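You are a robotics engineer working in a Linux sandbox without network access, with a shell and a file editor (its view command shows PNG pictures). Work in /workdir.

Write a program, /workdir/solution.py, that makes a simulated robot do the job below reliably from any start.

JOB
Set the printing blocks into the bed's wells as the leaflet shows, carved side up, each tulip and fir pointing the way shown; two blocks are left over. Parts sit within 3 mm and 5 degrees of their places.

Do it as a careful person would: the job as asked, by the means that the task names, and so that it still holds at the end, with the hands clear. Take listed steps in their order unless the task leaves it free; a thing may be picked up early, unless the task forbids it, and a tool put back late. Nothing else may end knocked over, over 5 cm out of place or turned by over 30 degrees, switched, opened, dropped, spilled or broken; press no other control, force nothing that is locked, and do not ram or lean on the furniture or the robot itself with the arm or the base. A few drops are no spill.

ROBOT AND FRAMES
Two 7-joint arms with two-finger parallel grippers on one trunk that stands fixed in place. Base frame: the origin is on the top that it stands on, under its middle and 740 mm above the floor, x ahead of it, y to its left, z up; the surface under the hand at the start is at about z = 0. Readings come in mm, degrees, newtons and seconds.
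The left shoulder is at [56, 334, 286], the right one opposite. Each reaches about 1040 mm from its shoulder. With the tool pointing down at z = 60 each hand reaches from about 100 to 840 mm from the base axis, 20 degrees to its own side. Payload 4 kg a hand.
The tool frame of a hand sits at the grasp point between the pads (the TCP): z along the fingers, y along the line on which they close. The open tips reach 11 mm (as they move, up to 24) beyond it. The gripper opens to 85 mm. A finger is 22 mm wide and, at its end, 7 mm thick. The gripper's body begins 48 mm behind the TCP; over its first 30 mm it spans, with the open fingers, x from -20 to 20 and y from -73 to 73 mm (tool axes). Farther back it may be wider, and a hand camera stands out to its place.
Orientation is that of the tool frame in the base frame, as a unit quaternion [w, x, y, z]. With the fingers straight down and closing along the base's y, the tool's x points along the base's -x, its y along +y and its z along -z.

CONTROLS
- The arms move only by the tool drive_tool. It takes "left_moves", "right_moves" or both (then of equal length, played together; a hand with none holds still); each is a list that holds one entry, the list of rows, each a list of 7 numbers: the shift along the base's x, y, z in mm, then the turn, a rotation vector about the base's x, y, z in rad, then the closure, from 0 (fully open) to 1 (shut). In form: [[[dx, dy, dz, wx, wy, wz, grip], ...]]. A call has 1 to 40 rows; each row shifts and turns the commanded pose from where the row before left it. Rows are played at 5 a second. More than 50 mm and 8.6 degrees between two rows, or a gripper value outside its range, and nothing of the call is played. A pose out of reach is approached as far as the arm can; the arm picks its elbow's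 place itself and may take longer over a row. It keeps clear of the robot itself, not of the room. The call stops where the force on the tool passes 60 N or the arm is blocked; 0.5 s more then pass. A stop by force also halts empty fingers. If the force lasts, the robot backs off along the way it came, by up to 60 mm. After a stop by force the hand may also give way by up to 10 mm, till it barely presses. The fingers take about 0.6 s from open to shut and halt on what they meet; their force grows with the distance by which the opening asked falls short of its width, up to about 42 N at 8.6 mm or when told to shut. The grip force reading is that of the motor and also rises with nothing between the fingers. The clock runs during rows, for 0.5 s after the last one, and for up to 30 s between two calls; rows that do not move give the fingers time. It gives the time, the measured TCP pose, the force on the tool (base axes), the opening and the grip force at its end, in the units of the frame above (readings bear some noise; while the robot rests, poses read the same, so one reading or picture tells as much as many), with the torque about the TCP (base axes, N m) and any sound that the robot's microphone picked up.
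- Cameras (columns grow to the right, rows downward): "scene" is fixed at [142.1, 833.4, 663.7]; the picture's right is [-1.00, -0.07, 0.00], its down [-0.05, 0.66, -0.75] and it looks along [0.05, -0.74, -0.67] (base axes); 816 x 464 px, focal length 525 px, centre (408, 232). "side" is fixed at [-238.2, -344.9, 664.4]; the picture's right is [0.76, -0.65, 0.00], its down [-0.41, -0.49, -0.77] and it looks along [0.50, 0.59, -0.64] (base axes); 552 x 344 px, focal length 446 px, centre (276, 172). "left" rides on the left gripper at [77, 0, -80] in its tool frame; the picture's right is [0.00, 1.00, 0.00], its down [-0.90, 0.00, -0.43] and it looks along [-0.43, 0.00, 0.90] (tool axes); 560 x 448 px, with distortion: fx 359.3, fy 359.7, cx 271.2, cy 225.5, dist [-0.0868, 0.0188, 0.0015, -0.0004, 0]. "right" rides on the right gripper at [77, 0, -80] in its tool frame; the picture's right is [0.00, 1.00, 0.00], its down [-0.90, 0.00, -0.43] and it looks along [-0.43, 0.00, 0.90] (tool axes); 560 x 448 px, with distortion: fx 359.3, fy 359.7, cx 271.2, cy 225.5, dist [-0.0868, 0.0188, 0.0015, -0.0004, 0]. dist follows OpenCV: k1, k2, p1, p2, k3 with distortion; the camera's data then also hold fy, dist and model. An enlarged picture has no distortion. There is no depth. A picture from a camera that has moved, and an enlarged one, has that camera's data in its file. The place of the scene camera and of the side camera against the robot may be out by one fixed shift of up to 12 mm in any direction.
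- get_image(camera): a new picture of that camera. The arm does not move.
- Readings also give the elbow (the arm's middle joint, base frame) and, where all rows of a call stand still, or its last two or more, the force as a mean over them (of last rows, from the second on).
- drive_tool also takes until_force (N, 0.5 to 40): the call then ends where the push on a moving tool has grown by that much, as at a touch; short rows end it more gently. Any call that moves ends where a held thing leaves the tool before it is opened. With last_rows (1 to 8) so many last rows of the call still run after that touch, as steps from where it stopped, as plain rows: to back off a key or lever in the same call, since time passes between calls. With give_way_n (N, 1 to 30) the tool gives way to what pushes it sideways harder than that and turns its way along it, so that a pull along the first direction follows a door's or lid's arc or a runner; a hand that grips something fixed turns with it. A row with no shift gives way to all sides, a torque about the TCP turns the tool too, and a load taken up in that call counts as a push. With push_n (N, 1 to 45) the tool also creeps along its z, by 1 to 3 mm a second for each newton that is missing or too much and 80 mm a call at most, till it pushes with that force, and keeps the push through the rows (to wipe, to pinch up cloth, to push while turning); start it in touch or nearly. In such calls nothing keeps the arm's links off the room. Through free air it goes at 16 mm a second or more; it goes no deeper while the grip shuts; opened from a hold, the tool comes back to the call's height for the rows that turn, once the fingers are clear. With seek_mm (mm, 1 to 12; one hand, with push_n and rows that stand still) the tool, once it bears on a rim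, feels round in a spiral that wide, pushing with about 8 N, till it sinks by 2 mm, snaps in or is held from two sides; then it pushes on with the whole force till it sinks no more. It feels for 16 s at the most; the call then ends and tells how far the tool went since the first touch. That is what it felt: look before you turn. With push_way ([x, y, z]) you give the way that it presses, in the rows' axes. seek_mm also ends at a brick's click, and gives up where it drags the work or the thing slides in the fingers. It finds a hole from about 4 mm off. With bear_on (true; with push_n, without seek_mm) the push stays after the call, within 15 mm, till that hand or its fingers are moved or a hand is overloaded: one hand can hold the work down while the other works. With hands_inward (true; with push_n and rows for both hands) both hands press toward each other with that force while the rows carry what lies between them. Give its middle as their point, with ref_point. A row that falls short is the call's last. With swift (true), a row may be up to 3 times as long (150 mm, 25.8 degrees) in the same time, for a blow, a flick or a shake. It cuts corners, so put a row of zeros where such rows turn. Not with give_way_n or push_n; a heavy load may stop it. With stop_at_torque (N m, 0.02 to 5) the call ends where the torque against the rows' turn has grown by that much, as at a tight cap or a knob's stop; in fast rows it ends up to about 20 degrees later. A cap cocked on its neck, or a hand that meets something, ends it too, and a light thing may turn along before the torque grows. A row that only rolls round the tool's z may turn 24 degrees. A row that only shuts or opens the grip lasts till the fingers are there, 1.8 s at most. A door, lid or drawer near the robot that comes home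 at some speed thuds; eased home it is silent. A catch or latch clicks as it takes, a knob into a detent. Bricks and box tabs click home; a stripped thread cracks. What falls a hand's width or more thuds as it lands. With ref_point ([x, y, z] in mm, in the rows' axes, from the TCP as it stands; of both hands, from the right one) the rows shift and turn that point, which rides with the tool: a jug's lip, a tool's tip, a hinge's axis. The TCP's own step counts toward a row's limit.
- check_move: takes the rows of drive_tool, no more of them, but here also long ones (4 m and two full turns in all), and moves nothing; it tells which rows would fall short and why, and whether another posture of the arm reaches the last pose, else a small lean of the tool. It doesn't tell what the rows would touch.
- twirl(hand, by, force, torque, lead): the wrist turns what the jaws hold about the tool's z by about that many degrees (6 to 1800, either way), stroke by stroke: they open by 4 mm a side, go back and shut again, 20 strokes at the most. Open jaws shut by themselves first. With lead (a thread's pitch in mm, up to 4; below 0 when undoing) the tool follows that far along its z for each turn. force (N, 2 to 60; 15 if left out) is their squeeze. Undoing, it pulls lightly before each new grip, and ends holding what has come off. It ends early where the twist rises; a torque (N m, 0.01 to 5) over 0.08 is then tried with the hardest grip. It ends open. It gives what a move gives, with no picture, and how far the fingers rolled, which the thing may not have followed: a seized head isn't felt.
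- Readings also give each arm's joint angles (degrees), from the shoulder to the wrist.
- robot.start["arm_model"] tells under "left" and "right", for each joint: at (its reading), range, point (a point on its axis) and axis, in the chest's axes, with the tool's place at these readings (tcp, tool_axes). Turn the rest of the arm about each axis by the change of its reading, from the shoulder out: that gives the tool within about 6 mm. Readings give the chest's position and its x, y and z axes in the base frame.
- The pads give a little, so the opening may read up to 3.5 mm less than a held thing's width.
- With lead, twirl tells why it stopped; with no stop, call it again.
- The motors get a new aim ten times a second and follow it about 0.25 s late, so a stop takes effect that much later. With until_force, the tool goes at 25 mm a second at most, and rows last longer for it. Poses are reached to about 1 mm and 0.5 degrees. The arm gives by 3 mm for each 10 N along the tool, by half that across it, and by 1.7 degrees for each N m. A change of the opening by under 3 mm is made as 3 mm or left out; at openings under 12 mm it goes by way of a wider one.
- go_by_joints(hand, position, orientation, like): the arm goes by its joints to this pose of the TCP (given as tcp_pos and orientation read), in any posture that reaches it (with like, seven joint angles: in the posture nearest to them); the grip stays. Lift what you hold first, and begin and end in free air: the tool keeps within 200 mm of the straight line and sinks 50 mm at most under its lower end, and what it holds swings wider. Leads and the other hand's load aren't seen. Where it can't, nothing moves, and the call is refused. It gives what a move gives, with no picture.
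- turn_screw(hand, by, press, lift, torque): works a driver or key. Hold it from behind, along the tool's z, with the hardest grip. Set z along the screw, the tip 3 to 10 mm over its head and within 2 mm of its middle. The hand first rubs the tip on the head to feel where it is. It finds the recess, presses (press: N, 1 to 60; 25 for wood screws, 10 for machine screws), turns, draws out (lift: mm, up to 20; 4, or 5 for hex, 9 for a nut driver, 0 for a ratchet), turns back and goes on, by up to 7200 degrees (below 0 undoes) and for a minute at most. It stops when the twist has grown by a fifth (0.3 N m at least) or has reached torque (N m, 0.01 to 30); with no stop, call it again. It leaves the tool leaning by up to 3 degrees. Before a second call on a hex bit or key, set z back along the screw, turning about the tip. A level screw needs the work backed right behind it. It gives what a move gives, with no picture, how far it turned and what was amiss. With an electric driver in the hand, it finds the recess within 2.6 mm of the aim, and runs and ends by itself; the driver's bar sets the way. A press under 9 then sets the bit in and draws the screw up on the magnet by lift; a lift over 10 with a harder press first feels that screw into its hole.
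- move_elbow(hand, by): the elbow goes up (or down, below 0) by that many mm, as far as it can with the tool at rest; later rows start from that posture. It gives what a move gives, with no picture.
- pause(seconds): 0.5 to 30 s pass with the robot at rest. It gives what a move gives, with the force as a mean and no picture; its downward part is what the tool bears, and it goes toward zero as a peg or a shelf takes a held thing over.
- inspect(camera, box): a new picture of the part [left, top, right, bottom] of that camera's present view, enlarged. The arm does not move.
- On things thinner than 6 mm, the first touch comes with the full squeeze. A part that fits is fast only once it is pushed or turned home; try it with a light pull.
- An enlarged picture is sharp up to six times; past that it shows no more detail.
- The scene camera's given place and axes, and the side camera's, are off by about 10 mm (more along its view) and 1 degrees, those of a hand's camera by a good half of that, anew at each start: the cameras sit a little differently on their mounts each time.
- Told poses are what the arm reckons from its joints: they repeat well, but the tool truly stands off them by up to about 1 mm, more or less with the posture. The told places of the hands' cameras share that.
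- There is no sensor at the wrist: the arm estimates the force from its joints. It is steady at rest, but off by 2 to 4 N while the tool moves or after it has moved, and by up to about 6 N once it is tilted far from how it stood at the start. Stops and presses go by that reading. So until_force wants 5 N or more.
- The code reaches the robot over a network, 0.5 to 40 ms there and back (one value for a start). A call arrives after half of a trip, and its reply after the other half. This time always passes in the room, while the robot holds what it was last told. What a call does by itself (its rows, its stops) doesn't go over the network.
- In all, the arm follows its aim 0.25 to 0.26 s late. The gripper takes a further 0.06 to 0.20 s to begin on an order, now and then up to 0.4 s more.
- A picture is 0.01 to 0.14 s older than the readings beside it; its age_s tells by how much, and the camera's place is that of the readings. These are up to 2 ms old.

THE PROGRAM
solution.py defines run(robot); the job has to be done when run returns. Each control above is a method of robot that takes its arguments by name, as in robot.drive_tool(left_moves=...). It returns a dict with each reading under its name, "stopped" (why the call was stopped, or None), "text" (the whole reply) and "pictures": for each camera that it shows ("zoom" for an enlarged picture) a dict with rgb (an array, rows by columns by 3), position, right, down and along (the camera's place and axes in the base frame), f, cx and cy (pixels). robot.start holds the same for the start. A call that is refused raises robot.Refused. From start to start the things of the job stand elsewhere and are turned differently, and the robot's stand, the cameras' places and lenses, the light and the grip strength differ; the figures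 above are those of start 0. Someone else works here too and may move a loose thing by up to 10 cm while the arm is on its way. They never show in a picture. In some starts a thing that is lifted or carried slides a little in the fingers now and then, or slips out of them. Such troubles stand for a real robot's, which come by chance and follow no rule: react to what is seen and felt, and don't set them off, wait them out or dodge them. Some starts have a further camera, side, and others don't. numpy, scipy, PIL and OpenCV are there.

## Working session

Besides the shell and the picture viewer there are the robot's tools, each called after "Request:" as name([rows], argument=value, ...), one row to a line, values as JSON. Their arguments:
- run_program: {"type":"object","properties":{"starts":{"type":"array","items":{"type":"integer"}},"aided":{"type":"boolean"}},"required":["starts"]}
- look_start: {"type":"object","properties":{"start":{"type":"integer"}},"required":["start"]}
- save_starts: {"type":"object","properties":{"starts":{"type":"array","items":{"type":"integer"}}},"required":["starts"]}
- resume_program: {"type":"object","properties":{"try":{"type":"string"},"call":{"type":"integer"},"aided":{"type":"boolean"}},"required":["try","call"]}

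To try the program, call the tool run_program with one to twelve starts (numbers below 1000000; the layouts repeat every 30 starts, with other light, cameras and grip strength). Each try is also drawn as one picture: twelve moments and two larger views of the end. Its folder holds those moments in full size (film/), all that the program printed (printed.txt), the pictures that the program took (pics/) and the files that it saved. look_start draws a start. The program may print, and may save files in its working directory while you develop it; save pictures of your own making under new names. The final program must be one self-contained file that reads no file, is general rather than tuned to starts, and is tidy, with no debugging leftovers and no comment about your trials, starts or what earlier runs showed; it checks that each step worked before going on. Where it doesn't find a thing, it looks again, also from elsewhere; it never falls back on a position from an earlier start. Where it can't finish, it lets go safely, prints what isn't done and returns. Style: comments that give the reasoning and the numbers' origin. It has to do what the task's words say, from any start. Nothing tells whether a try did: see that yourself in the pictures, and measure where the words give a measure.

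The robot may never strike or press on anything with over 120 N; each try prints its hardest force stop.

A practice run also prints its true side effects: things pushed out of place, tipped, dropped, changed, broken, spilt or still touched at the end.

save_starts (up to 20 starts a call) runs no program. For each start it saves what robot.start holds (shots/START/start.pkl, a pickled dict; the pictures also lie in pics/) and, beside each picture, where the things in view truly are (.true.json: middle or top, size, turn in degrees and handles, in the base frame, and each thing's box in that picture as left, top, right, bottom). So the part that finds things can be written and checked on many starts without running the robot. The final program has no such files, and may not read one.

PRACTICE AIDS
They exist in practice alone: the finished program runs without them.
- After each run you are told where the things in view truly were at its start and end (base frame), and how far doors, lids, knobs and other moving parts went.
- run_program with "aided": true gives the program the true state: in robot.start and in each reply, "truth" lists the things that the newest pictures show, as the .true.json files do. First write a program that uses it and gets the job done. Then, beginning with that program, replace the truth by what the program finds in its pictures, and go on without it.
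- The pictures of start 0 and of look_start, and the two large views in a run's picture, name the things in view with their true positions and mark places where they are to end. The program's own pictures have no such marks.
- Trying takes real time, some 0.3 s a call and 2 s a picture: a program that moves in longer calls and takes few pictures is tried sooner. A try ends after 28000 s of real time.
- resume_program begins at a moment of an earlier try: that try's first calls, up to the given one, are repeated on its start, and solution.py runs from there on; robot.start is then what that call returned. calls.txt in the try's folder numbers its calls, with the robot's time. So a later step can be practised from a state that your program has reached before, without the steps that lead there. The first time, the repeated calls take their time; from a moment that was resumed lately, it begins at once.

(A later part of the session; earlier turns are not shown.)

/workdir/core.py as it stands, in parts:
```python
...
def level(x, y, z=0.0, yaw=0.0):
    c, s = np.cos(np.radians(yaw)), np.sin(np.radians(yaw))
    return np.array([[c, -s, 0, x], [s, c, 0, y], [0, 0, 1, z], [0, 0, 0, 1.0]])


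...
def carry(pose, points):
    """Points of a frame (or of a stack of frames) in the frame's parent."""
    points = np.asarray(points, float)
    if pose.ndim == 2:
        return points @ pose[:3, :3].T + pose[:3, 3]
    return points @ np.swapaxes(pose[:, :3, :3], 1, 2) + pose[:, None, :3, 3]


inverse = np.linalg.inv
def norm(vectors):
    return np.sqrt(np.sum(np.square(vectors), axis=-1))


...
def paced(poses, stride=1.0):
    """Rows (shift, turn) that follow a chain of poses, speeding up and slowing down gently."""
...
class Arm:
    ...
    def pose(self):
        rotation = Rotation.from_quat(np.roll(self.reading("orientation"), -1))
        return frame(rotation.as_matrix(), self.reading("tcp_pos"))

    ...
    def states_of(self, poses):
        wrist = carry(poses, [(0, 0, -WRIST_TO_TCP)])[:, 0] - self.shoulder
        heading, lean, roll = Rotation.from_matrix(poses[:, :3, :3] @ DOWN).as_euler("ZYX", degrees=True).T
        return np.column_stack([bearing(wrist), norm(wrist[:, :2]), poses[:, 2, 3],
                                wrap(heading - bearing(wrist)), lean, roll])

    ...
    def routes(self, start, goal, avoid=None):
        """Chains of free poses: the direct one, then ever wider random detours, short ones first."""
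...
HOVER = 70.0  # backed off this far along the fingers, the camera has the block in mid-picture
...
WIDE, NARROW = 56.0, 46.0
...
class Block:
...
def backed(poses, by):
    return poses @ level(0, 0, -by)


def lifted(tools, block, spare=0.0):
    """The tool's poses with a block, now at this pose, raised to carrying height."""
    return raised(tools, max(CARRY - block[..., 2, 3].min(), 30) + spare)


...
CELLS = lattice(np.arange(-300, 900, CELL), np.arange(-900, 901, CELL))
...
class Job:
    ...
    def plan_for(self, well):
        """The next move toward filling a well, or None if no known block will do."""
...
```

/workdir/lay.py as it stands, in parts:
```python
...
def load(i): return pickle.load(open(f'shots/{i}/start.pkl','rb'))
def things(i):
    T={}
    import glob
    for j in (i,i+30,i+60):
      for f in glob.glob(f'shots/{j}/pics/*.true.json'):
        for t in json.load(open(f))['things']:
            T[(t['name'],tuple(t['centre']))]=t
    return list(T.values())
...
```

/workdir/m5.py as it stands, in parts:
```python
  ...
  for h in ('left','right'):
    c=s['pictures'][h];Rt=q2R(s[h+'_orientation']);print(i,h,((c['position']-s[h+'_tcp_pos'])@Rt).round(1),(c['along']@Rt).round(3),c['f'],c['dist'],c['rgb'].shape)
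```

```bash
        f = getattr(s.r, name)
        def g(**k):
            s.n += 1
            try: r = f(**k)
            except s.Refused as e:
                _say("REFUSED", name, str(e)[:200]); raise
            _J["clock"] = r.get("clock", _J.get("clock", 0))
            if name == "get_image":
                s.pics += 1; _J["pic"] = len(_LOG)
                _LOG.append(dict(n=s.n, cam=k["camera"], pic=r["pictures"][k["camera"]], truth=r.get("truth")))
                _say("  #%d pic%d" % (s.n, len(_LOG) - 1), k["camera"])
            elif name == "check_move":
                if "fall short" in r["text"]: _say("  #%d CHECK" % s.n, r["text"][:260].replace("\n", " "))
            else:
                h = k.get("hand") or ("left" if "left_moves" in k else "right")
                opt = {a: b for a, b in k.items() if "moves" not in a and a not in ("position", "orientation")}
                _say("  #%d" % s.n, name[:5], h, len(k.get(h + "_moves", [[]])[0]), opt or "", np.array(r[h + "_tcp_pos"]), "q", np.round(r[h + "_joint angles"]).astype(int),
                     "F", np.round(r[h + "_ft_force"]).astype(int), "w", r[h + "_gripper_width"], ("STOP " + str(r["stopped"])[:110]) if r["stopped"] else "",
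                     r.get("the %s tool went since the first touch" % h, ""))
            return r
        return g
def _wrap(owner, name, show):
    f = getattr(owner, name) if not isinstance(owner, dict) else owner[name]
    def g(*a, **k):
        try: r = f(*a, **k)
        except Trouble as e:
            _say(name, "TROUBLE", e); raise
        t = show(r, *a, **k)
        if t: _say(name, t)
        return r
    if isinstance(owner, dict): owner[name] = g
    else: setattr(owner, name, g)
def _plan(p, job, well):
    if p is None: return "well %d: none" % well
    return "well %d %s cost %.0f %s from %s to %s st %s open %d" % (well, p.block.kind, p.cost, p.arm.name, _xyz(p.block.pose), _xyz(p.target), p.arm.states_of((p.block.pose @ p.hold)[None])[0].round(), p.opening)
_wrap(Job, "plan_for", _plan)
_wrap(Job, "calibrate", lambda r, job, arm: "%s bed %s mount %s" % (arm.name, _xyz(arm.bed), np.round(_six(arm.mount), 2).tolist()))
_wrap(Job, "read_leaflet", lambda r, job, v: "%s %s" % (_xyz(job.room.leaflet), " ".join(k[0] + str(y) for k, y in job.pattern)))
_wrap(Job, "notice", lambda r, job, *a: "%s | known %d hints %s" % (" ".join(b.kind[0] + _xyz(b.pose) for b in r), len(job.blocks), [(k[0], *p[:2].round().astype(int).tolist()) for k, p in job.hints]))
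_wrap(Job, "look_at", lambda r, job, p, d, *a: "%s d%d" % (p, d))
_wrap(Job, "measure_held", lambda r, job, arm, view, kind, hold: "change %s" % _six(hold @ inverse(r)))
_wrap(Job, "sits_in", lambda r, job, view, well, bed: "%d %s share %.2f err %s" % (well, r, _J["fit"][1], _six(inverse(job.seat(well, bed)) @ _J["fit"][0])))
_wrap(Job, "set_in", lambda *a: None); _wrap(Job, "take", lambda r, *a: "None" if r is None else None)
_wrap(Arm, "find_route", lambda *a, **k: None)
_wrap(globals(), "fit_block", lambda r, *a, **k: _J.update(fit=r))
_wrap(globals(), "fit_bed", lambda r, views, bed, *a, **k: "count %d moved %s" % (r[2], _xyz(inverse(bed) @ r[0])))
_wrap(globals(), "find_bed", lambda r, *a, **k: _xyz(r))
_wrap(globals(), "find_leaflet", lambda r, *a, **k: _xyz(r))
_run = run
_init = Job.__init__
def _keep(s, robot): _init(s, robot); _J["job"] = s
Job.__init__ = _keep
def run(robot):
    r = _Robot(robot)
    try: _run(r)
    except BaseException:
        import traceback; _say(traceback.format_exc()); raise
    finally:
        job = _J["job"]
        pickle.dump(dict(log=_LOG, mounts={a.name: a.mount for a in job.arms}, beds={a.name: a.bed for a in job.arms}, eyes={a.name: a.eye for a in job.arms}, leaflet=job.room.leaflet), open("log.pkl", "wb"))
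        print("sim %.0f s, real %.0f s, calls %d, pics %d" % (_J.get("clock", 0), _time.time() - _T0, r.n, r.pics))
E
cat > build.sh <<'E'
#!/bin/bash
# ./build.sh -> tidy program; ./build.sh dev -> with the development harness
cd /workdir
cat src/a_base.py <(echo) src/b_vision.py src/c_arm.py src/d_plan.py src/e_job.py > solution.py
[ "$1" = dev ] && cat src/dev.py >> solution.py
python -m py_compile solution.py && wc -l solution.py
E
chmod +x build.sh && ./build.sh && cp solution.py core.py && cat > t4.py <<'E'
# coarse bed / leaflet and hints on all saved starts
from core import *
from lay import load,things
import pickle,time
class R:
    def __init__(s,st): s.start=st
beds={}
for i in list(range(34))+[60,61]:
    s=load(i); t=time.time()
    V=[View(p) for n,p in s['pictures'].items() if n!='side' or i%2==1]
    bed=with_brass_ahead(V,find_bed(V,(500,0),500,6,np.arange(-90,90,4))); lf=find_leaflet(V,bed)
    T=things(i%30); L=[t for t in T if t['name']=='leaflet'][0]; Lt=level(*L['centre'][:2],0,L['yaw']+90)@level(-96,0)
    e=inverse(Lt)@lf
    job=Job(R(s)); job.room.bed=bed; job.room.leaflet=Lt
    H=[(k,p) for n,pic in s['pictures'].items() if n in('scene','side') for k,_,p in job.motifs_in(View(pic)) if not over_bed(bed,p,20) and min(norm(p-a.shoulder) for a in job.arms)<900]
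    B=[t for t in T if 'block' in t['name']]
    ok=lambda k,p,t:t['name'].startswith(k) and norm(p[:2]-t['centre'][:2])<45
    print(i,bed[:2,3],round(yaw_of(bed)),'leaf err',e[:2,3].round(),round(yaw_of(e)),'hit',sum(any(ok(k,p,t) for k,p in H) for t in B),'/',len(B),'false',[(k[0],*p[:2].round().astype(int).tolist()) for k,p in H if not any(ok(k,p,t) for t in B)][:7],'%.1f'%(time.time()-t))
    beds[i]=bed
pickle.dump(beds,open('beds.pkl','wb'))
E
python t4.py
```

```text
1467 solution.py
0 [306. 154.] -2 leaf err [4. 1.] 0 hit 14 / 14 false [] 1.0
1 [396. 238.] -46 leaf err [ 7. 34.] -2 hit 16 / 16 false [('l', 207, -524)] 0.9
2 [276.  34.] 2 leaf err [ 4. 26.] 1 hit 12 / 14 false [] 0.9
3 [384. 256.] -46 leaf err [-24.  25.] 0 hit 14 / 14 false [('t', 504, 566), ('l', 210, -280)] 0.9
4 [306. 124.] -2 leaf err [ 7. -5.] 1 hit 14 / 14 false [] 0.9
5 [300.  40.] -2 leaf err [-4. 12.] -1 hit 12 / 12 false [('l', 294, 285), ('l', 294, 214), ('l', 295, 313)] 0.9
6 [276. 136.] 2 leaf err [-4. -1.] 1 hit 14 / 14 false [] 0.9
7 [ 318. -176.] 46 leaf err [-9. -6.] 0 hit 12 / 13 false [('l', 143, -10), ('l', 131, -9)] 0.9
8 [ 390. -254.] 46 leaf err [ -5. -17.] 1 hit 13 / 14 false [] 0.9
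9 [306. 154.] 2 leaf err [ 1. -1.] -1 hit 14 / 14 false [] 0.8
10 [ 336. -164.] 46 leaf err [ 32. -25.] 0 hit 12 / 14 false [('l', 836, -328)] 0.4
11 [396. 244.] -46 leaf err [  4. -14.] -1 hit 14 / 14 false [('r', -753, -599), ('l', 235, -237)] 0.5
12 [372. 316.] -46 leaf err [ 1. -4.] 0 hit 8 / 14 false [('l', -726, -468), ('l', 206, -216), ('l', 497, 437), ('l', 547, 484), ('l', 248, -291)] 0.5
13 [306.  64.] 2 leaf err [ -0. -14.] -1 hit 13 / 13 false [('t', 251, 462), ('t', 408, 245), ('r', 493, 293), ('l', 281, 235), ('f', 118, -1), ('r', 301, -131), ('r', 371, -133)] 0.5
14 [294.  34.] 2 leaf err [ 3. 12.] -1 hit 13 / 14 false [] 0.4
15 [306.  64.] -2 leaf err [-1. 11.] 1 hit 13 / 13 false [('l', 297, 306), ('l', 316, 328), ('l', 590, -433)] 0.5
16 [336.  70.] 2 leaf err [ 1. 16.] -1 hit 12 / 13 false [('t', 175, -224), ('l', 323, 314), ('l', 553, -521), ('l', 562, -420), ('l', 284, 313)] 0.5
17 [318. 154.] -2 leaf err [6. 2.] -2 hit 14 / 14 false [] 0.5
18 [282. 130.] 2 leaf err [ 1. -0.] 0 hit 14 / 14 false [('l', 553, -333)] 0.4
19 [ 402. -236.] 46 leaf err [-3. 42.] -2 hit 11 / 13 false [('l', 220, -61)] 0.5
20 [ 312. -188.] 50 leaf err [-4.  4.] -1 hit 11 / 12 false [('l', 137, -14), ('l', 188, -65), ('l', 126, -6), ('l', 177, -57)] 0.5
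21 [390. 238.] -46 leaf err [11. -6.] 0 hit 14 / 14 false [] 0.5
22 [300. 124.] 2 leaf err [-2. -5.] 0 hit 14 / 14 false [] 0.4
23 [312. 148.] -2 leaf err [-1.  2.] -1 hit 12 / 14 false [('l', 577, -339)] 0.5
24 [ 318. -182.] 46 leaf err [-5. 16.] 1 hit 12 / 12 false [('l', 125, -1), ('l', 176, -52), ('l', 200, -52), ('l', 148, -1)] 0.4
25 [312.  52.] -2 leaf err [8. 6.] -2 hit 12 / 12 false [('l', 303, 220), ('l', 304, 289), ('l', 590, -463), ('l', 307, 236), ('l', 307, 307)] 0.5
26 [276. 154.] 2 leaf err [-22.  15.] 1 hit 14 / 14 false [] 0.4
27 [312.  58.] 2 leaf err [15. 53.] -2 hit 12 / 12 false [('l', 308, 323), ('l', 307, 249), ('l', 309, 317), ('l', 308, 244)] 0.5
28 [ 258. -242.] 46 leaf err [  1. -30.] -2 hit 12 / 12 false [('l', 829, -417), ('l', 133, -124), ('l', 114, -108), ('l', 62, -56)] 0.5
29 [300.  46.] 2 leaf err [ -8. -35.] -1 hit 11 / 12 false [('l', 595, -567), ('l', 605, -450), ('l', 316, 233), ('l', 317, 305), ('l', 293, 215), ('l', 294, 288)] 0.5
30 [312. 136.] 2 leaf err [-5.  0.] 0 hit 14 / 14 false [('t', 276, -207), ('f', 389, -192)] 0.5
31 [384. 244.] -46 leaf err [-24.  11.] 0 hit 16 / 16 false [('l', 155, -337), ('l', 251, -247)] 0.5
32 [300.  16.] 2 leaf err [-3.  9.] -1 hit 10 / 14 false [] 0.5
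33 [390. 244.] -46 leaf err [ -9. -18.] 0 hit 14 / 14 false [('l', 181, -335), ('l', 209, -314)] 0.5
60 [282. 124.] 2 leaf err [ -8. -13.] 0 hit 14 / 14 false [] 0.4
61 [396. 232.] -46 leaf err [ 26. -17.] -2 hit 15 / 16 false [('l', 226, -348)] 0.5
```

```bash
cd /workdir && cat > t5.py <<'E'
# offline planning with the truth
from core import *
from lay import load,things
import pickle,time,sys
np.set_printoptions(precision=0,suppress=True,linewidth=200)
beds=pickle.load(open('beds.pkl','rb')); beds[12]=level(392,246,0,-45)
PAT=[('tulip', 0), ('rosette', 0), ('tulip', 180), ('fir', 90), ('fir', 270), ('rosette', 0), ('rosette', 0), ('tulip', 270), ('tulip', 90), ('fir', 180), ('rosette', 0), ('fir', 0)]
class R:
    def __init__(s,st): s.start=st
def put(arm,pose):
    arm.readings[arm.name+'_tcp_pos']=pose[:3,3]; arm.readings[arm.name+'_orientation']=np.roll(Rotation.from_matrix(pose[:3,:3]).as_quat(),1)
for i in map(int,sys.argv[1:]) if len(sys.argv)>1 else range(30):
    s=load(i); t=time.time(); T=things(i)
    L=[t for t in T if t['name']=='leaflet'][0]; Lt=level(*L['centre'][:2],0,L['yaw']+90)@level(-96,0)
    job=Job(R(s)); job.room.bed=beds[i]; job.room.leaflet=Lt; job.room.margin=15; job.pattern=PAT
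    for a in job.arms: a.bed=beds[i]
    job.bare=carry(inverse(beds[i]),CELLS)[...,0]>-330
    for b in T:
        if 'block' in b['name'] and not any(norm(o.pose[:2,3]-b['centre'][:2])<20 for o in job.blocks): job.blocks.append(Block(b['name'].split()[0],level(*b['centre'][:2],0,b['yaw']+90),100))
    out=[]; rows=0
    for w in range(12):
        for _ in range(4):
            p=job.plan_for(w)
            if p is None:
                out.append('NONE%s'%[b.pose[:2,3].tolist() for b in job.blocks if b.kind==PAT[w][0]]); break
            a=p.arm; job.active=a; tool=p.block.pose@p.hold; goal=p.target@p.hold
            r1=next(a.routes(a.pose,backed(tool,HOVER)),None); r2=next(a.routes(lifted(tool,p.block.pose),lifted(goal,p.target)),None)
            lean=round(a.states_of(tool[None])[0,4])
            out.append(a.name[0]+(str(lean) if lean else '')+('!1' if r1 is None else '')+('!2' if r2 is None else '')+('n' if p.opening==NARROW else ''))
            rows+=sum(len(paced(r)) for r in (r1,r2) if r is not None)
            put(a,backed(goal,HOVER)); job.blocks.remove(p.block)
            if p.target[2,3]>0: job.filled.add(w); break
            out[-1]+='~%s'%p.block.pose[:2,3]; job.blocks.append(Block(p.block.kind,p.target,100))
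    print(i,' '.join(out),'rows',rows,'%.0fs'%(time.time()-t))
E
python t5.py
```

```text
0 l l l12 l l l12 l l l33~[ 73. 422.] l12 l r-15 r-15 rows 270 5s
1 l l l l12 l l l r r r r r-35 rows 211 3s
2 l l l l l l l l12 l25~[  93. -247.] l r r l12 rows 283 2s
3 l l l l12 l l l l r l l-25 r-25 rows 246 2s
4 l12 l l12 l l l l-35n l12 l l r-25 r rows 293 1s
5 l l l l l l l l r-15 r r l rows 261 1s
6 l l l-15 l l l12 l l l33~[ 13. 432.] r-15 r r12 r12 rows 282 2s
7 l12 l l l-15 l l l12 r12 r r r r rows 193 1s
8 l l l r l l-15 r r r r r r rows 215 1s
9 r-25 r r-15 r r r12 r r12 r r l l-25 rows 231 1s
10 l-35 l l l l12 l l-15 l-25 NONE[[-46.0, -85.0]] r r r rows 205 1s
11 l l l l l l l l-15 l r r r-15 rows 228 1s
12 l l l l l l l l r-15 r r r rows 245 1s
13 l l12 l l l l l l l12 l l r-25 rows 288 1s
14 l l l l-15 l l l l-15 l33~[125. 416.] l12 l r-25 r-15 rows 276 2s
15 l l l l12 l l l l r-15 r r l12 rows 240 2s
16 l l l l l l l12 l12 r12 r r r-25~[ 43. 231.] r rows 310 4s
17 l l l12 l l l-15 l l l l-15 r-25 l33~[159. 379.] r-15 rows 271 2s
18 l l l12 l l l12 l l l r r-35 r rows 256 1s
19 l-15 l l l-15 r r r r r r l-15 l12~[  72. -223.] l12 rows 269 2s
20 l l12 l-35 l-15 l l-15 l-15 r NONE[[-99.0, -54.0]] r r r rows 210 1s
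21 l l l l l l l l r r r r-35 rows 236 1s
22 l l l12 l l l l-15 l l l r-15 l33~[170. 437.] r-15 rows 275 1s
23 l l l12 l l l12 l-15 l l33~[ 53. 450.] r r12 r-35 l33~[142. 390.] r-15 rows 313 2s
24 l l l l-15 l-25 l-25 l-25 r r r r l rows 233 1s
25 l l l l l l l l l-15 l r12 r rows 285 1s
26 l l l12 l l l12 l l l l r-25 r12 rows 291 1s
27 l l l l l l l l r l r r25~[ 52. 246.] r rows 262 2s
28 l l l-15 l r12 l-15 l-25 r12 r~[ 226. -609.] r12 r NONE[[13.0, -254.0]] r12 rows 275 2s
29 l l l l l l-15 l l l l-15 l r rows 257 1s
```

```bash
cd /workdir
./build.sh dev
```

```text
1543 solution.py
```

Request:
run_program(starts=[0])

```text
start 0: the program ran to its end; ended at 424 s after 405 calls; force stops 0; side effects: none; picture: runs/008_start0/film.png
truly, at the start (base frame, mm): tulip block middle [224.0, -76.0, 13.0], turned 42.0 degrees; rosette block middle [360.0, -36.0, 13.0], turned 12.0 degrees; tulip block middle [394.0, 324.0, 13.0], turned 80.0 degrees; fir block middle [151.0, -103.0, 13.0], turned -85.0 degrees; fir block middle [368.0, -147.0, 13.0], turned 96.0 degrees; rosette block middle [292.0, -28.0, 13.0], turned -15.0 degrees; rosette block middle [183.0, 353.0, 13.0], turned 53.0 degrees; tulip block middle [262.0, -154.0, 13.0], turned -175.0 degrees; tulip block middle [73.0, 422.0, 13.0], turned 4.0 degrees; fir block middle [151.0, -14.0, 13.0], turned 5.0 degrees; rosette block middle [413.0, 396.0, 13.0], turned 124.0 degrees; fir block middle [282.0, 479.0, 13.0], turned -31.0 degrees; leaflet middle [561.0, 45.0, 133.0], turned -100.0 degrees; lozenge block middle [297.0, 330.0, 13.0], turned 95.0 degrees; lozenge block middle [297.0, 402.0, 13.0], turned 91.0 degrees
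truly, at the end (base frame, mm): tulip block middle [319.0, 122.0, 25.0], turned 180.0 degrees; rosette block middle [235.0, 178.0, 25.0], turned 0.0 degrees; tulip block middle [263.0, 234.0, 25.0], turned 90.0 degrees; fir block middle [347.0, 66.0, 25.0], turned 90.0 degrees; fir block middle [291.0, 178.0, 25.0], turned -180.0 degrees; rosette block middle [375.0, 122.0, 25.0], turned 0.0 degrees; rosette block middle [291.0, 66.0, 25.0], turned 90.0 degrees; tulip block middle [375.0, 234.0, 25.0], turned -90.0 degrees; tulip block middle [263.0, 122.0, 25.0], turned 0.0 degrees; fir block middle [347.0, 178.0, 25.0], turned 0.0 degrees; rosette block middle [319.0, 234.0, 25.0], turned 90.0 degrees; fir block middle [235.0, 66.0, 25.0], turned -90.0 degrees; lozenge block middle [297.0, 330.0, 13.0], turned 95.0 degrees; lozenge block middle [297.0, 402.0, 13.0], turned 91.0 degrees; leaflet middle [561.0, 45.0, 133.0], turned -100.0 degrees
Trying another way, as the rosette block was missed.
Trying another way, as the left arm found no way.
Trying another way, as the left arm found no way.
Trying another way, as the left arm found no way.
Trying another way, as the left arm found no way.
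Trying another way, as the left arm found no way.
Trying another way, as the left arm found no way.
Trying another way, as the left arm found no way.
Trying another way, as the left arm found no way.
All twelve blocks sit in their wells.
sim 424 s, real 661 s, calls 405, pics 59
```

```bash
cd /workdir && cut -c1-250 runs/008_start0/dev.txt | head -130
```

```text
   0.0 find_bed (306.0 148.0 0.0 y-2.0 t0.0)
   0.0 find_leaflet (470.9 56.4 0.0 y-10.0 t0.0)
   3.6   #2 drive right 13  [353.3  10.  182.4] q [ 40  22   9 110 -39  47 100] F [0 0 0] w 85.2  
   3.6   #3 pic0 right
   6.1   #5 drive right 9  [274.2  86.  198.7] q [ 92  32  45  93 -23  65  18] F [-1  0  1] w 85.2  
   6.1   #6 pic1 right
   7.7   #7 move_ right 0 {'hand': 'right', 'by': 29.009106687231565} [274.2  86.1 198.8] q [ 80  28  25  92 -13  62   9] F [1 0 0] w 85.2  
   9.5   #9 drive right 6  [259.2 142.2 182.5] q [ 73  22  11 112 -23  24  32] F [1 0 1] w 85.2  
   9.5   #10 pic2 right
  11.7   #11 move_ left 0 {'hand': 'left', 'by': 51.19134958292261} [444.9 312.9 282.6] q [-26  15 -36  96   9  71 168] F [0 1 0] w 85.2  
  13.1   #12 move_ left 0 {'hand': 'left', 'by': 15.085578137747348} [444.9 312.8 282.4] q [-24  15 -34  97   9  71 168] F [0 1 0] w 85.2  
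  14.4   #13 move_ left 0 {'hand': 'left', 'by': 14.17052710561154} [445.  312.9 282.4] q [-24  15 -34  97   9  71 168] F [0 1 0] w 85.2  
  14.4 find_route TROUBLE the left arm found no way
  20.1   #15 drive left 23  [175.6 731.5 267.6] q [-63  17  15  94  -4  70  93] F [1 2 0] w 85.2  
  25.2   #16 drive left 23  [-329.9  554.6  251.4] q [-111   31   62   91  -28   75   27] F [0 1 1] w 85.2  
  28.8   #18 drive right 15  [339.7 211.3 197.6] q [ 80  50  42  58 -31  82 -60] F [ 0 -1  0] w 85.2  
  28.8   #19 pic3 right
  28.8 fit_bed count 1156 moved (-5.0 3.4 0.0 y0.8 t0.0)
  28.8 calibrate right bed (305.0 149.5 0.0 y0.3 t0.0) mount [-3.47, -1.77, -0.84, 0.4, 0.1, -0.27]
  31.3   #20 move_ left 0 {'hand': 'left', 'by': 41.80621648283079} [-330.2  554.6  251.5] q [-131   23   29   90  -12   70   12] F [0 2 0] w 85.2  
  39.9   #22 drive right 39  [-165.2 -719.3  250.3] q [-78  35  70  91 -33  78  32] F [1 0 1] w 85.2  
  47.6   #24 drive left 36  [333.6 213.2 197.2] q [-27  15 -59 120  16  53  64] F [1 1 1] w 85.2  
  47.6   #25 pic4 left
  50.6   #27 drive left 12  [244.4 231.3 194.3] q [-39 -22 -43 142 -28  47  44] F [1 2 0] w 85.2  
  50.6   #28 pic5 left
  52.3   #29 move_ left 0 {'hand': 'left', 'by': 29.49596635862008} [244.3 231.8 194.2] q [-16 -16 -30 142 -18  42  28] F [1 2 0] w 85.2  
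  54.2   #31 drive left 6  [276.8  82.1 196.8] q [  9  17 -49 115  16  54 -22] F [0 2 0] w 85.2  
  54.2   #32 pic6 left
  56.8   #34 drive left 9  [261.6  85.9 181.7] q [  55    8  -20  133   44   42 -109] F [1 2 0] w 85.2  
  56.8   #35 pic7 left
  56.8 fit_bed count 1171 moved (-3.7 1.2 0.0 y-1.8 t0.0)
  56.8 calibrate left bed (305.3 150.5 0.0 y-0.1 t0.0) mount [1.05, -0.1, -4.52, -0.31, -0.09, 1.31]
  56.8 find_leaflet (470.3 70.4 0.0 y-10.1 t0.0)
  63.7   #37 drive left 28  [482.7 -57.7 226. ] q [ 16  56 -70  63  51  90 122] F [1 1 0] w 85.2  
  63.7   #38 pic8 left
  63.7 look_at [481.1 -57.5  57.2] d260
  63.7 find_leaflet (470.3 70.4 0.0 y-10.1 t0.0)
  63.7 find_leaflet (470.3 70.4 0.0 y-10.1 t0.0)
  66.8   #39 move_ left 0 {'hand': 'left', 'by': 93.24195601076451} [482.2 -58.3 226.2] q [ 34  41 -17  64  11  76 145] F [1 2 0] w 85.2  
  68.4   #41 drive left 5  [415.5 -39.5 282.9] q [ 38  23 -18  84  16  65 136] F [ 1  1 -1] w 85.2  
  68.4   #42 pic9 left
  68.4 look_at [481.1 -57.5  57.2] d330
  68.4 find_leaflet (470.3 70.4 0.0 y-10.1 t0.0)
  68.4 find_leaflet (470.3 70.4 0.0 y-10.1 t0.0)
  70.6   #44 drive left 5  [468.  -53.5 186. ] q [ 38  34 -14  85  18  53 136] F [1 0 0] w 85.2  
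  70.6   #45 pic10 left
  70.6 look_at [481.1 -57.5  57.2] d220
  70.6 find_leaflet (470.3 70.4 0.0 y-10.1 t0.0)
  70.6 notice  | known 0 hints [('f', 371, -145)]
  70.6 read_leaflet (470.3 70.4 0.0 y-10.1 t0.0) t0 r0 t180 f90 f270 r0 r0 t270 t90 f180 r0 f0
  70.6 notice t(224.8 -76.2 -0.0 y131.7 t0.0) f(152.1 -15.4 -0.0 y95.1 t0.0) r(292.3 -27.8 -0.0 y75.5 t0.0) r(360.1 -35.9 0.0 y101.9 t0.0) | known 4 hints [('f', 371, -145), ('l', 411, 213)]
  70.6 notice t(225.2 -76.1 -0.0 y131.9 t0.0) t(263.8 -154.4 -0.0 y-84.7 t0.0) f(152.2 -15.0 -0.0 y95.0 t0.0) f(153.0 -103.1 -0.0 y5.6 t0.0) r(360.7 -36.0 -0.0 y101.7 t0.0) r(292.6 -27.8 -0.0 y-104.5 t0.0) | known 6 hints [('f', 371, -145), ('l', 411
  70.6 notice r(182.1 352.0 -0.0 y53.1 t0.0) l(296.6 328.9 0.0 y5.4 t0.0) | known 8 hints [('f', 371, -145), ('l', 411, 213), ('f', 374, -144), ('t', 386, 320)]
  70.6 notice t(393.4 324.4 0.0 y170.8 t0.0) r(182.2 352.5 -0.0 y53.1 t0.0) | known 9 hints [('f', 371, -145), ('l', 411, 213), ('f', 374, -144), ('t', 75, 424), ('f', 279, 475), ('r', 411, 394), ('l', 412, 141)]
  70.6 notice t(394.8 324.7 -0.0 y170.3 t0.0) f(283.0 481.1 -0.0 y58.7 t0.0) r(183.0 354.7 -0.0 y52.5 t0.0) r(413.8 396.9 -0.0 y33.4 t0.0) l(297.5 330.6 0.0 y5.1 t0.0) l(297.5 402.7 0.0 y91.0 t0.0) | known 12 hints [('f', 371, -145), ('l', 411, 213),
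  70.6 notice t(395.0 324.3 -0.0 y170.3 t0.0) r(183.4 354.3 -0.0 y52.4 t0.0) l(297.9 330.3 0.0 y4.9 t0.0) l(297.8 402.2 0.0 y90.6 t0.0) | known 12 hints [('f', 371, -145), ('l', 411, 213), ('f', 374, -144), ('t', 75, 424), ('l', 412, 141)]
  70.6 notice t(223.7 -75.6 0.0 y131.3 t0.0) f(150.9 -14.1 0.0 y94.7 t0.0) r(291.8 -27.3 0.0 y75.2 t0.0) r(183.1 354.6 -0.0 y142.4 t0.0) l(297.7 402.0 0.0 y3.3 t0.0) | known 12 hints [('f', 371, -145), ('l', 411, 213), ('f', 374, -144), ('t', 75, 424
  70.6 notice t(223.6 -75.5 -0.0 y131.2 t0.0) f(150.7 -13.9 0.0 y94.6 t0.0) r(359.6 -35.4 -0.0 y101.4 t0.0) r(291.6 -27.0 0.0 y75.3 t0.0) | known 12 hints [('f', 371, -145), ('l', 411, 213), ('f', 374, -144), ('t', 75, 424), ('l', 412, 141), ('l', 41
  70.6 plan_for well 0 tulip cost 17 left from (263.8 -154.4 -0.0 y-84.7 t0.0) to (375.4 234.5 12.0 y-0.1 t0.0) st [ -67.  525.   33. -108.    0.   -0.] open 56
  74.9   #47 drive left 8  [ 263.4 -154.6  103.7] q [ 60  42 -12  86  10  54  99] F [1 1 0] w 56.4  
  74.9   #48 pic11 left
  74.9 notice t(224.5 -75.3 0.0 y131.4 t0.0) t(262.9 -154.4 0.0 y-84.7 t0.0) f(369.5 -146.9 0.0 y-173.6 t0.0) r(292.8 -26.8 -0.0 y-105.0 t0.0) | known 13 hints [('l', 411, 213), ('t', 75, 424), ('l', 412, 141), ('l', 412, 186), ('l', 411, 241)]
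  78.5   #50 drive left 4 {'until_force': 12} [ 263.  -153.9   33. ] q [ 60  48 -11  89  12  44  98] F [0 1 0] w 56.4  
  80.1   #51 drive left 1  [ 263.1 -154.4   33.7] q [ 60  48 -11  89  12  44  98] F [-1  0  0] w 38.0  
  83.6   #52 drive left 15  [375.4 234.3  89.4] q [ 24  24  10 126  -8  30  82] F [0 1 0] w 38.0  
  83.6   #53 pic12 left
  83.6 measure_held change [-0.1 -0.2  0.   0.   0.  -0.1]
  83.6 fit_bed count 123 moved (0.0 -0.0 0.0 y-0.0 t0.0)
  84.8   #54 drive left 3  [375.4 235.   60.1] q [ 22  28   8 128  -9  24  83] F [0 0 1] w 38.0  
  86.1   #55 drive left 3 {'until_force': 20} [375.7 234.9  45.7] q [ 22  31   7 128  -9  22  83] F [-2  1  9] w 38.0  
  87.5   #56 drive left 1  [375.7 234.9  45.6] q [ 22  31   7 128  -9  22  83] F [1 1 1] w 46.8  
  88.8   #57 drive left 4  [374.6 234.5 113.5] q [ 24  20  10 125  -6  35  79] F [0 1 0] w 46.8  
  88.8   #58 pic13 left
  88.8 sits_in 0 True share 0.98 err [ 0.4 -0.   1.1  0.4  0.9  0.1]
  88.8 notice t(395.1 324.8 0.0 y170.3 t0.0) r(182.7 354.7 -0.0 y-127.6 t0.0) r(414.2 397.1 -0.0 y33.5 t0.0) | known 12 hints [('l', 411, 213), ('t', 75, 424), ('l', 412, 141), ('l', 412, 186), ('l', 411, 241), ('l', 412, 243)]
  88.8 plan_for well 1 rosette cost 9 left from (414.2 397.1 -0.0 y33.5 t0.0) to (319.4 234.5 12.0 y-0.1 t0.0) st [ 11. 361.  33. -67.  -0.  -0.] open 56
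  91.3   #60 drive left 7  [414.7 398.  102.1] q [  3  26  19 120 -14  37  81] F [1 0 0] w 55.6  
  91.3   #61 pic14 left
  91.3 notice t(394.4 324.6 0.0 y170.4 t0.0) r(413.3 396.7 0.0 y33.7 t0.0) l(296.8 330.7 0.0 y5.1 t0.0) | known 12 hints [('l', 411, 213), ('t', 75, 424), ('l', 412, 141), ('l', 412, 186), ('l', 411, 241), ('l', 412, 243)]
  95.0   #63 drive left 4 {'until_force': 12} [413.4 396.   33.7] q [ -1  35  13 123 -18  24  85] F [0 2 0] w 55.6  
  96.7   #64 drive left 1  [413.5 396.   33.7] q [ -1  35  13 123 -18  24  85] F [0 1 0] w 38.0  
  98.8   #65 drive left 8  [319.3 234.7  89.3] q [ 27  19   9 135  -7  26  77] F [ 0  2 -1] w 38.0  
  98.8   #66 pic15 left
  98.8 measure_held change [-0.2 -0.1  0.  -0.1  0.  -0.1]
  98.8 fit_bed count 116 moved (-0.1 -0.0 0.0 y-0.0 t0.0)
 100.0   #67 drive left 3  [319.2 233.6  60.6] q [ 25  25   7 137  -8  19  79] F [ 0  1 -1] w 38.0  
 101.3   #68 drive left 3 {'until_force': 20} [319.9 234.2  45.4] q [ 24  28   5 137  -9  15  79] F [-1  1 12] w 38.0  
 102.6   #69 drive left 1  [319.7 234.3  45.3] q [ 24  28   5 137  -9  15  79] F [0 1 0] w 46.8  
 104.0   #70 drive left 4  [319.2 234.4 113. ] q [ 27  16   9 133  -5  31  75] F [1 1 0] w 46.8  
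 104.0   #71 pic16 left
 104.0 sits_in 1 True share 1.00 err [ 0.4 -0.   0.5 -0.3  0.5  0.1]
 104.0 notice l(297.6 330.8 0.0 y4.7 t0.0) l(297.6 402.8 0.0 y1.3 t0.0) | known 11 hints [('l', 411, 213), ('t', 75, 424), ('l', 412, 141), ('l', 412, 186), ('l', 411, 241), ('l', 412, 243), ('l', 411, 257)]
 104.0 plan_for well 2 tulip cost 10 left from (394.4 324.6 0.0 y170.4 t0.0) to (263.4 234.6 12.0 y179.9 t0.0) st [-13. 331.  35. -87.  12.  -0.] open 56
 106.1   #73 drive left 5  [391.1 307.  103.3] q [ 27  23  15 125  11  33  78] F [0 1 1] w 55.6  
 106.1   #74 pic17 left
 106.1 notice t(394.9 324.9 0.0 y170.2 t0.0) | known 11 hints [('l', 411, 213), ('t', 75, 424), ('l', 412, 141), ('l', 412, 186), ('l', 411, 241), ('l', 412, 243), ('l', 411, 257)]
 109.7   #76 drive left 4 {'until_force': 12} [394.8 321.4  35. ] q [ 24  34  16 128  11  19  79] F [1 1 1] w 55.6  
 111.3   #77 drive left 1  [394.6 321.5  35. ] q [ 23  34  15 129  10  19  79] F [0 1 0] w 38.0  
 113.2   #78 drive left 7  [263.2 230.8  91.1] q [ 54  19  19 139   8  30  48] F [1 2 1] w 38.0  
 113.2   #79 pic18 left
 113.2 measure_held change [ 0.2  0.4  0.  -0.1 -0.1 -0.1]
 113.2 fit_bed count 96 moved (0.0 -0.6 0.0 y0.0 t0.0)
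 114.5   #80 drive left 3  [263.7 231.8  61.2] q [ 51  25  17 140   6  23  49] F [0 1 0] w 38.0  
 115.8   #81 drive left 3 {'until_force': 20} [263.7 231.   46.7] q [ 50  28  16 141   6  19  49] F [-1  2 10] w 38.0  
 117.1   #82 drive left 1  [263.8 231.   46.7] q [ 50  28  16 141   6  19  49] F [0 1 0] w 46.8  
 118.5   #83 drive left 4  [263.9 217.  113.6] q [ 54  16  17 135   7  37  46] F [0 1 0] w 46.8  
 118.5   #84 pic19 left
 118.5 sits_in 2 True share 1.00 err [-0.1  0.1 -0.1 -0.6 -0.4  0.2]
 118.5 notice f(282.9 481.3 -0.0 y59.1 t0.0) l(297.6 330.6 0.0 y4.5 t0.0) l(297.6 403.0 0.0 y90.7 t0.0) | known 10 hints [('l', 411, 213), ('t', 75, 424), ('l', 412, 141), ('l', 412, 186), ('l', 411, 241), ('l', 412, 243), ('l', 411, 257), ('l', 411,
 118.5 plan_for well 3 fir cost 12 left from (150.7 -13.9 0.0 y94.6 t0.0) to (347.3 178.5 12.0 y89.9 t0.0) st [-75. 355.  33. -10.  -0.   0.] open 56
 121.3   #86 drive left 8  [150.2 -14.4 102.6] q [ 81  24   8 120  -5  36  15] F [1 1 0] w 55.6  
 121.3   #87 pic20 left
 121.3 notice t(224.3 -75.9 0.0 y131.8 t0.0) f(151.9 -102.8 0.0 y5.3 t0.0) f(151.6 -14.2 0.0 y94.7 t0.0) | known 10 hints [('l', 411, 213), ('t', 75, 424), ('l', 412, 141), ('l', 412, 186), ('l', 411, 241), ('l', 412, 243), ('l', 411, 257), ('l', 411
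 124.8   #89 drive left 4 {'until_force': 12} [152.4 -13.3  33.5] q [ 79  34   6 124  -9  23  19] F [0 1 0] w 55.6  
 126.5   #90 drive left 1  [152.5 -13.8  33.9] q [ 79  34   6 124  -9  23  19] F [-1  2 -1] w 38.0  
 129.0   #91 drive left 10  [347.7 178.4  89. ] q [ 32  24   5 127  -4  30  67] F [ 0  1 -1] w 38.0  
 129.0   #92 pic21 left
 129.0 measure_held change [ 0.3  0.2  0.1  0.  -0.1 -0. ]
 129.0 fit_bed count 130 moved (0.3 -0.2 0.0 y0.0 t0.0)
 130.2   #93 drive left 3  [347.4 178.4  60.3] q [ 30  28   4 128  -5  24  68] F [0 2 0] w 38.0  
 131.5   #94 drive left 3 {'until_force': 20} [347.7 178.4  45.6] q [ 30  30   3 129  -5  21  68] F [-2  1  9] w 38.0  
 132.9   #95 drive left 1  [347.3 178.6  45.5] q [ 30  30   3 129  -5  21  68] F [-1  1  0] w 46.8  
 134.2   #96 drive left 4  [347.6 178.6 113.2] q [ 31  20   4 125  -3  34  66] F [1 2 0] w 46.8  
 134.2   #97 pic22 left
 134.2 sits_in 3 True share 0.98 err [-0.  -0.   0.3  0.  -0.8 -0.1]
 134.2 notice l(297.3 331.0 0.0 y4.6 t0.0) | known 9 hints [('l', 411, 213), ('t', 75, 424), ('l', 412, 141), ('l', 412, 186), ('l', 411, 241), ('l', 412, 243), ('l', 411, 257), ('l', 411, 246), ('l', 412, 205)]
 134.2 plan_for well 4 fir cost 18 left from (369.5 -146.9 0.0 y-173.6 t0.0) to (291.3 178.6 12.0 y-90.1 t0.0) st [-57. 568.  33. -27.   0.   0.] open 56
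 137.1   #99 drive left 10  [ 369.2 -147.2  103.4] q [60 46  6 76 -5 59 30] F [ 0  2 -1] w 55.6  
 137.1   #100 pic23 left
 137.1 notice f(368.8 -146.2 0.0 y-173.4 t0.0) r(360.4 -34.7 -0.0 y-168.6 t0.0) | known 9 hints [('l', 411, 213), ('t', 75, 424), ('l', 412, 141), ('l', 412, 186), ('l', 411, 241), ('l', 412, 243), ('l', 411, 257), ('l', 411, 246), ('l', 412, 205)]
```

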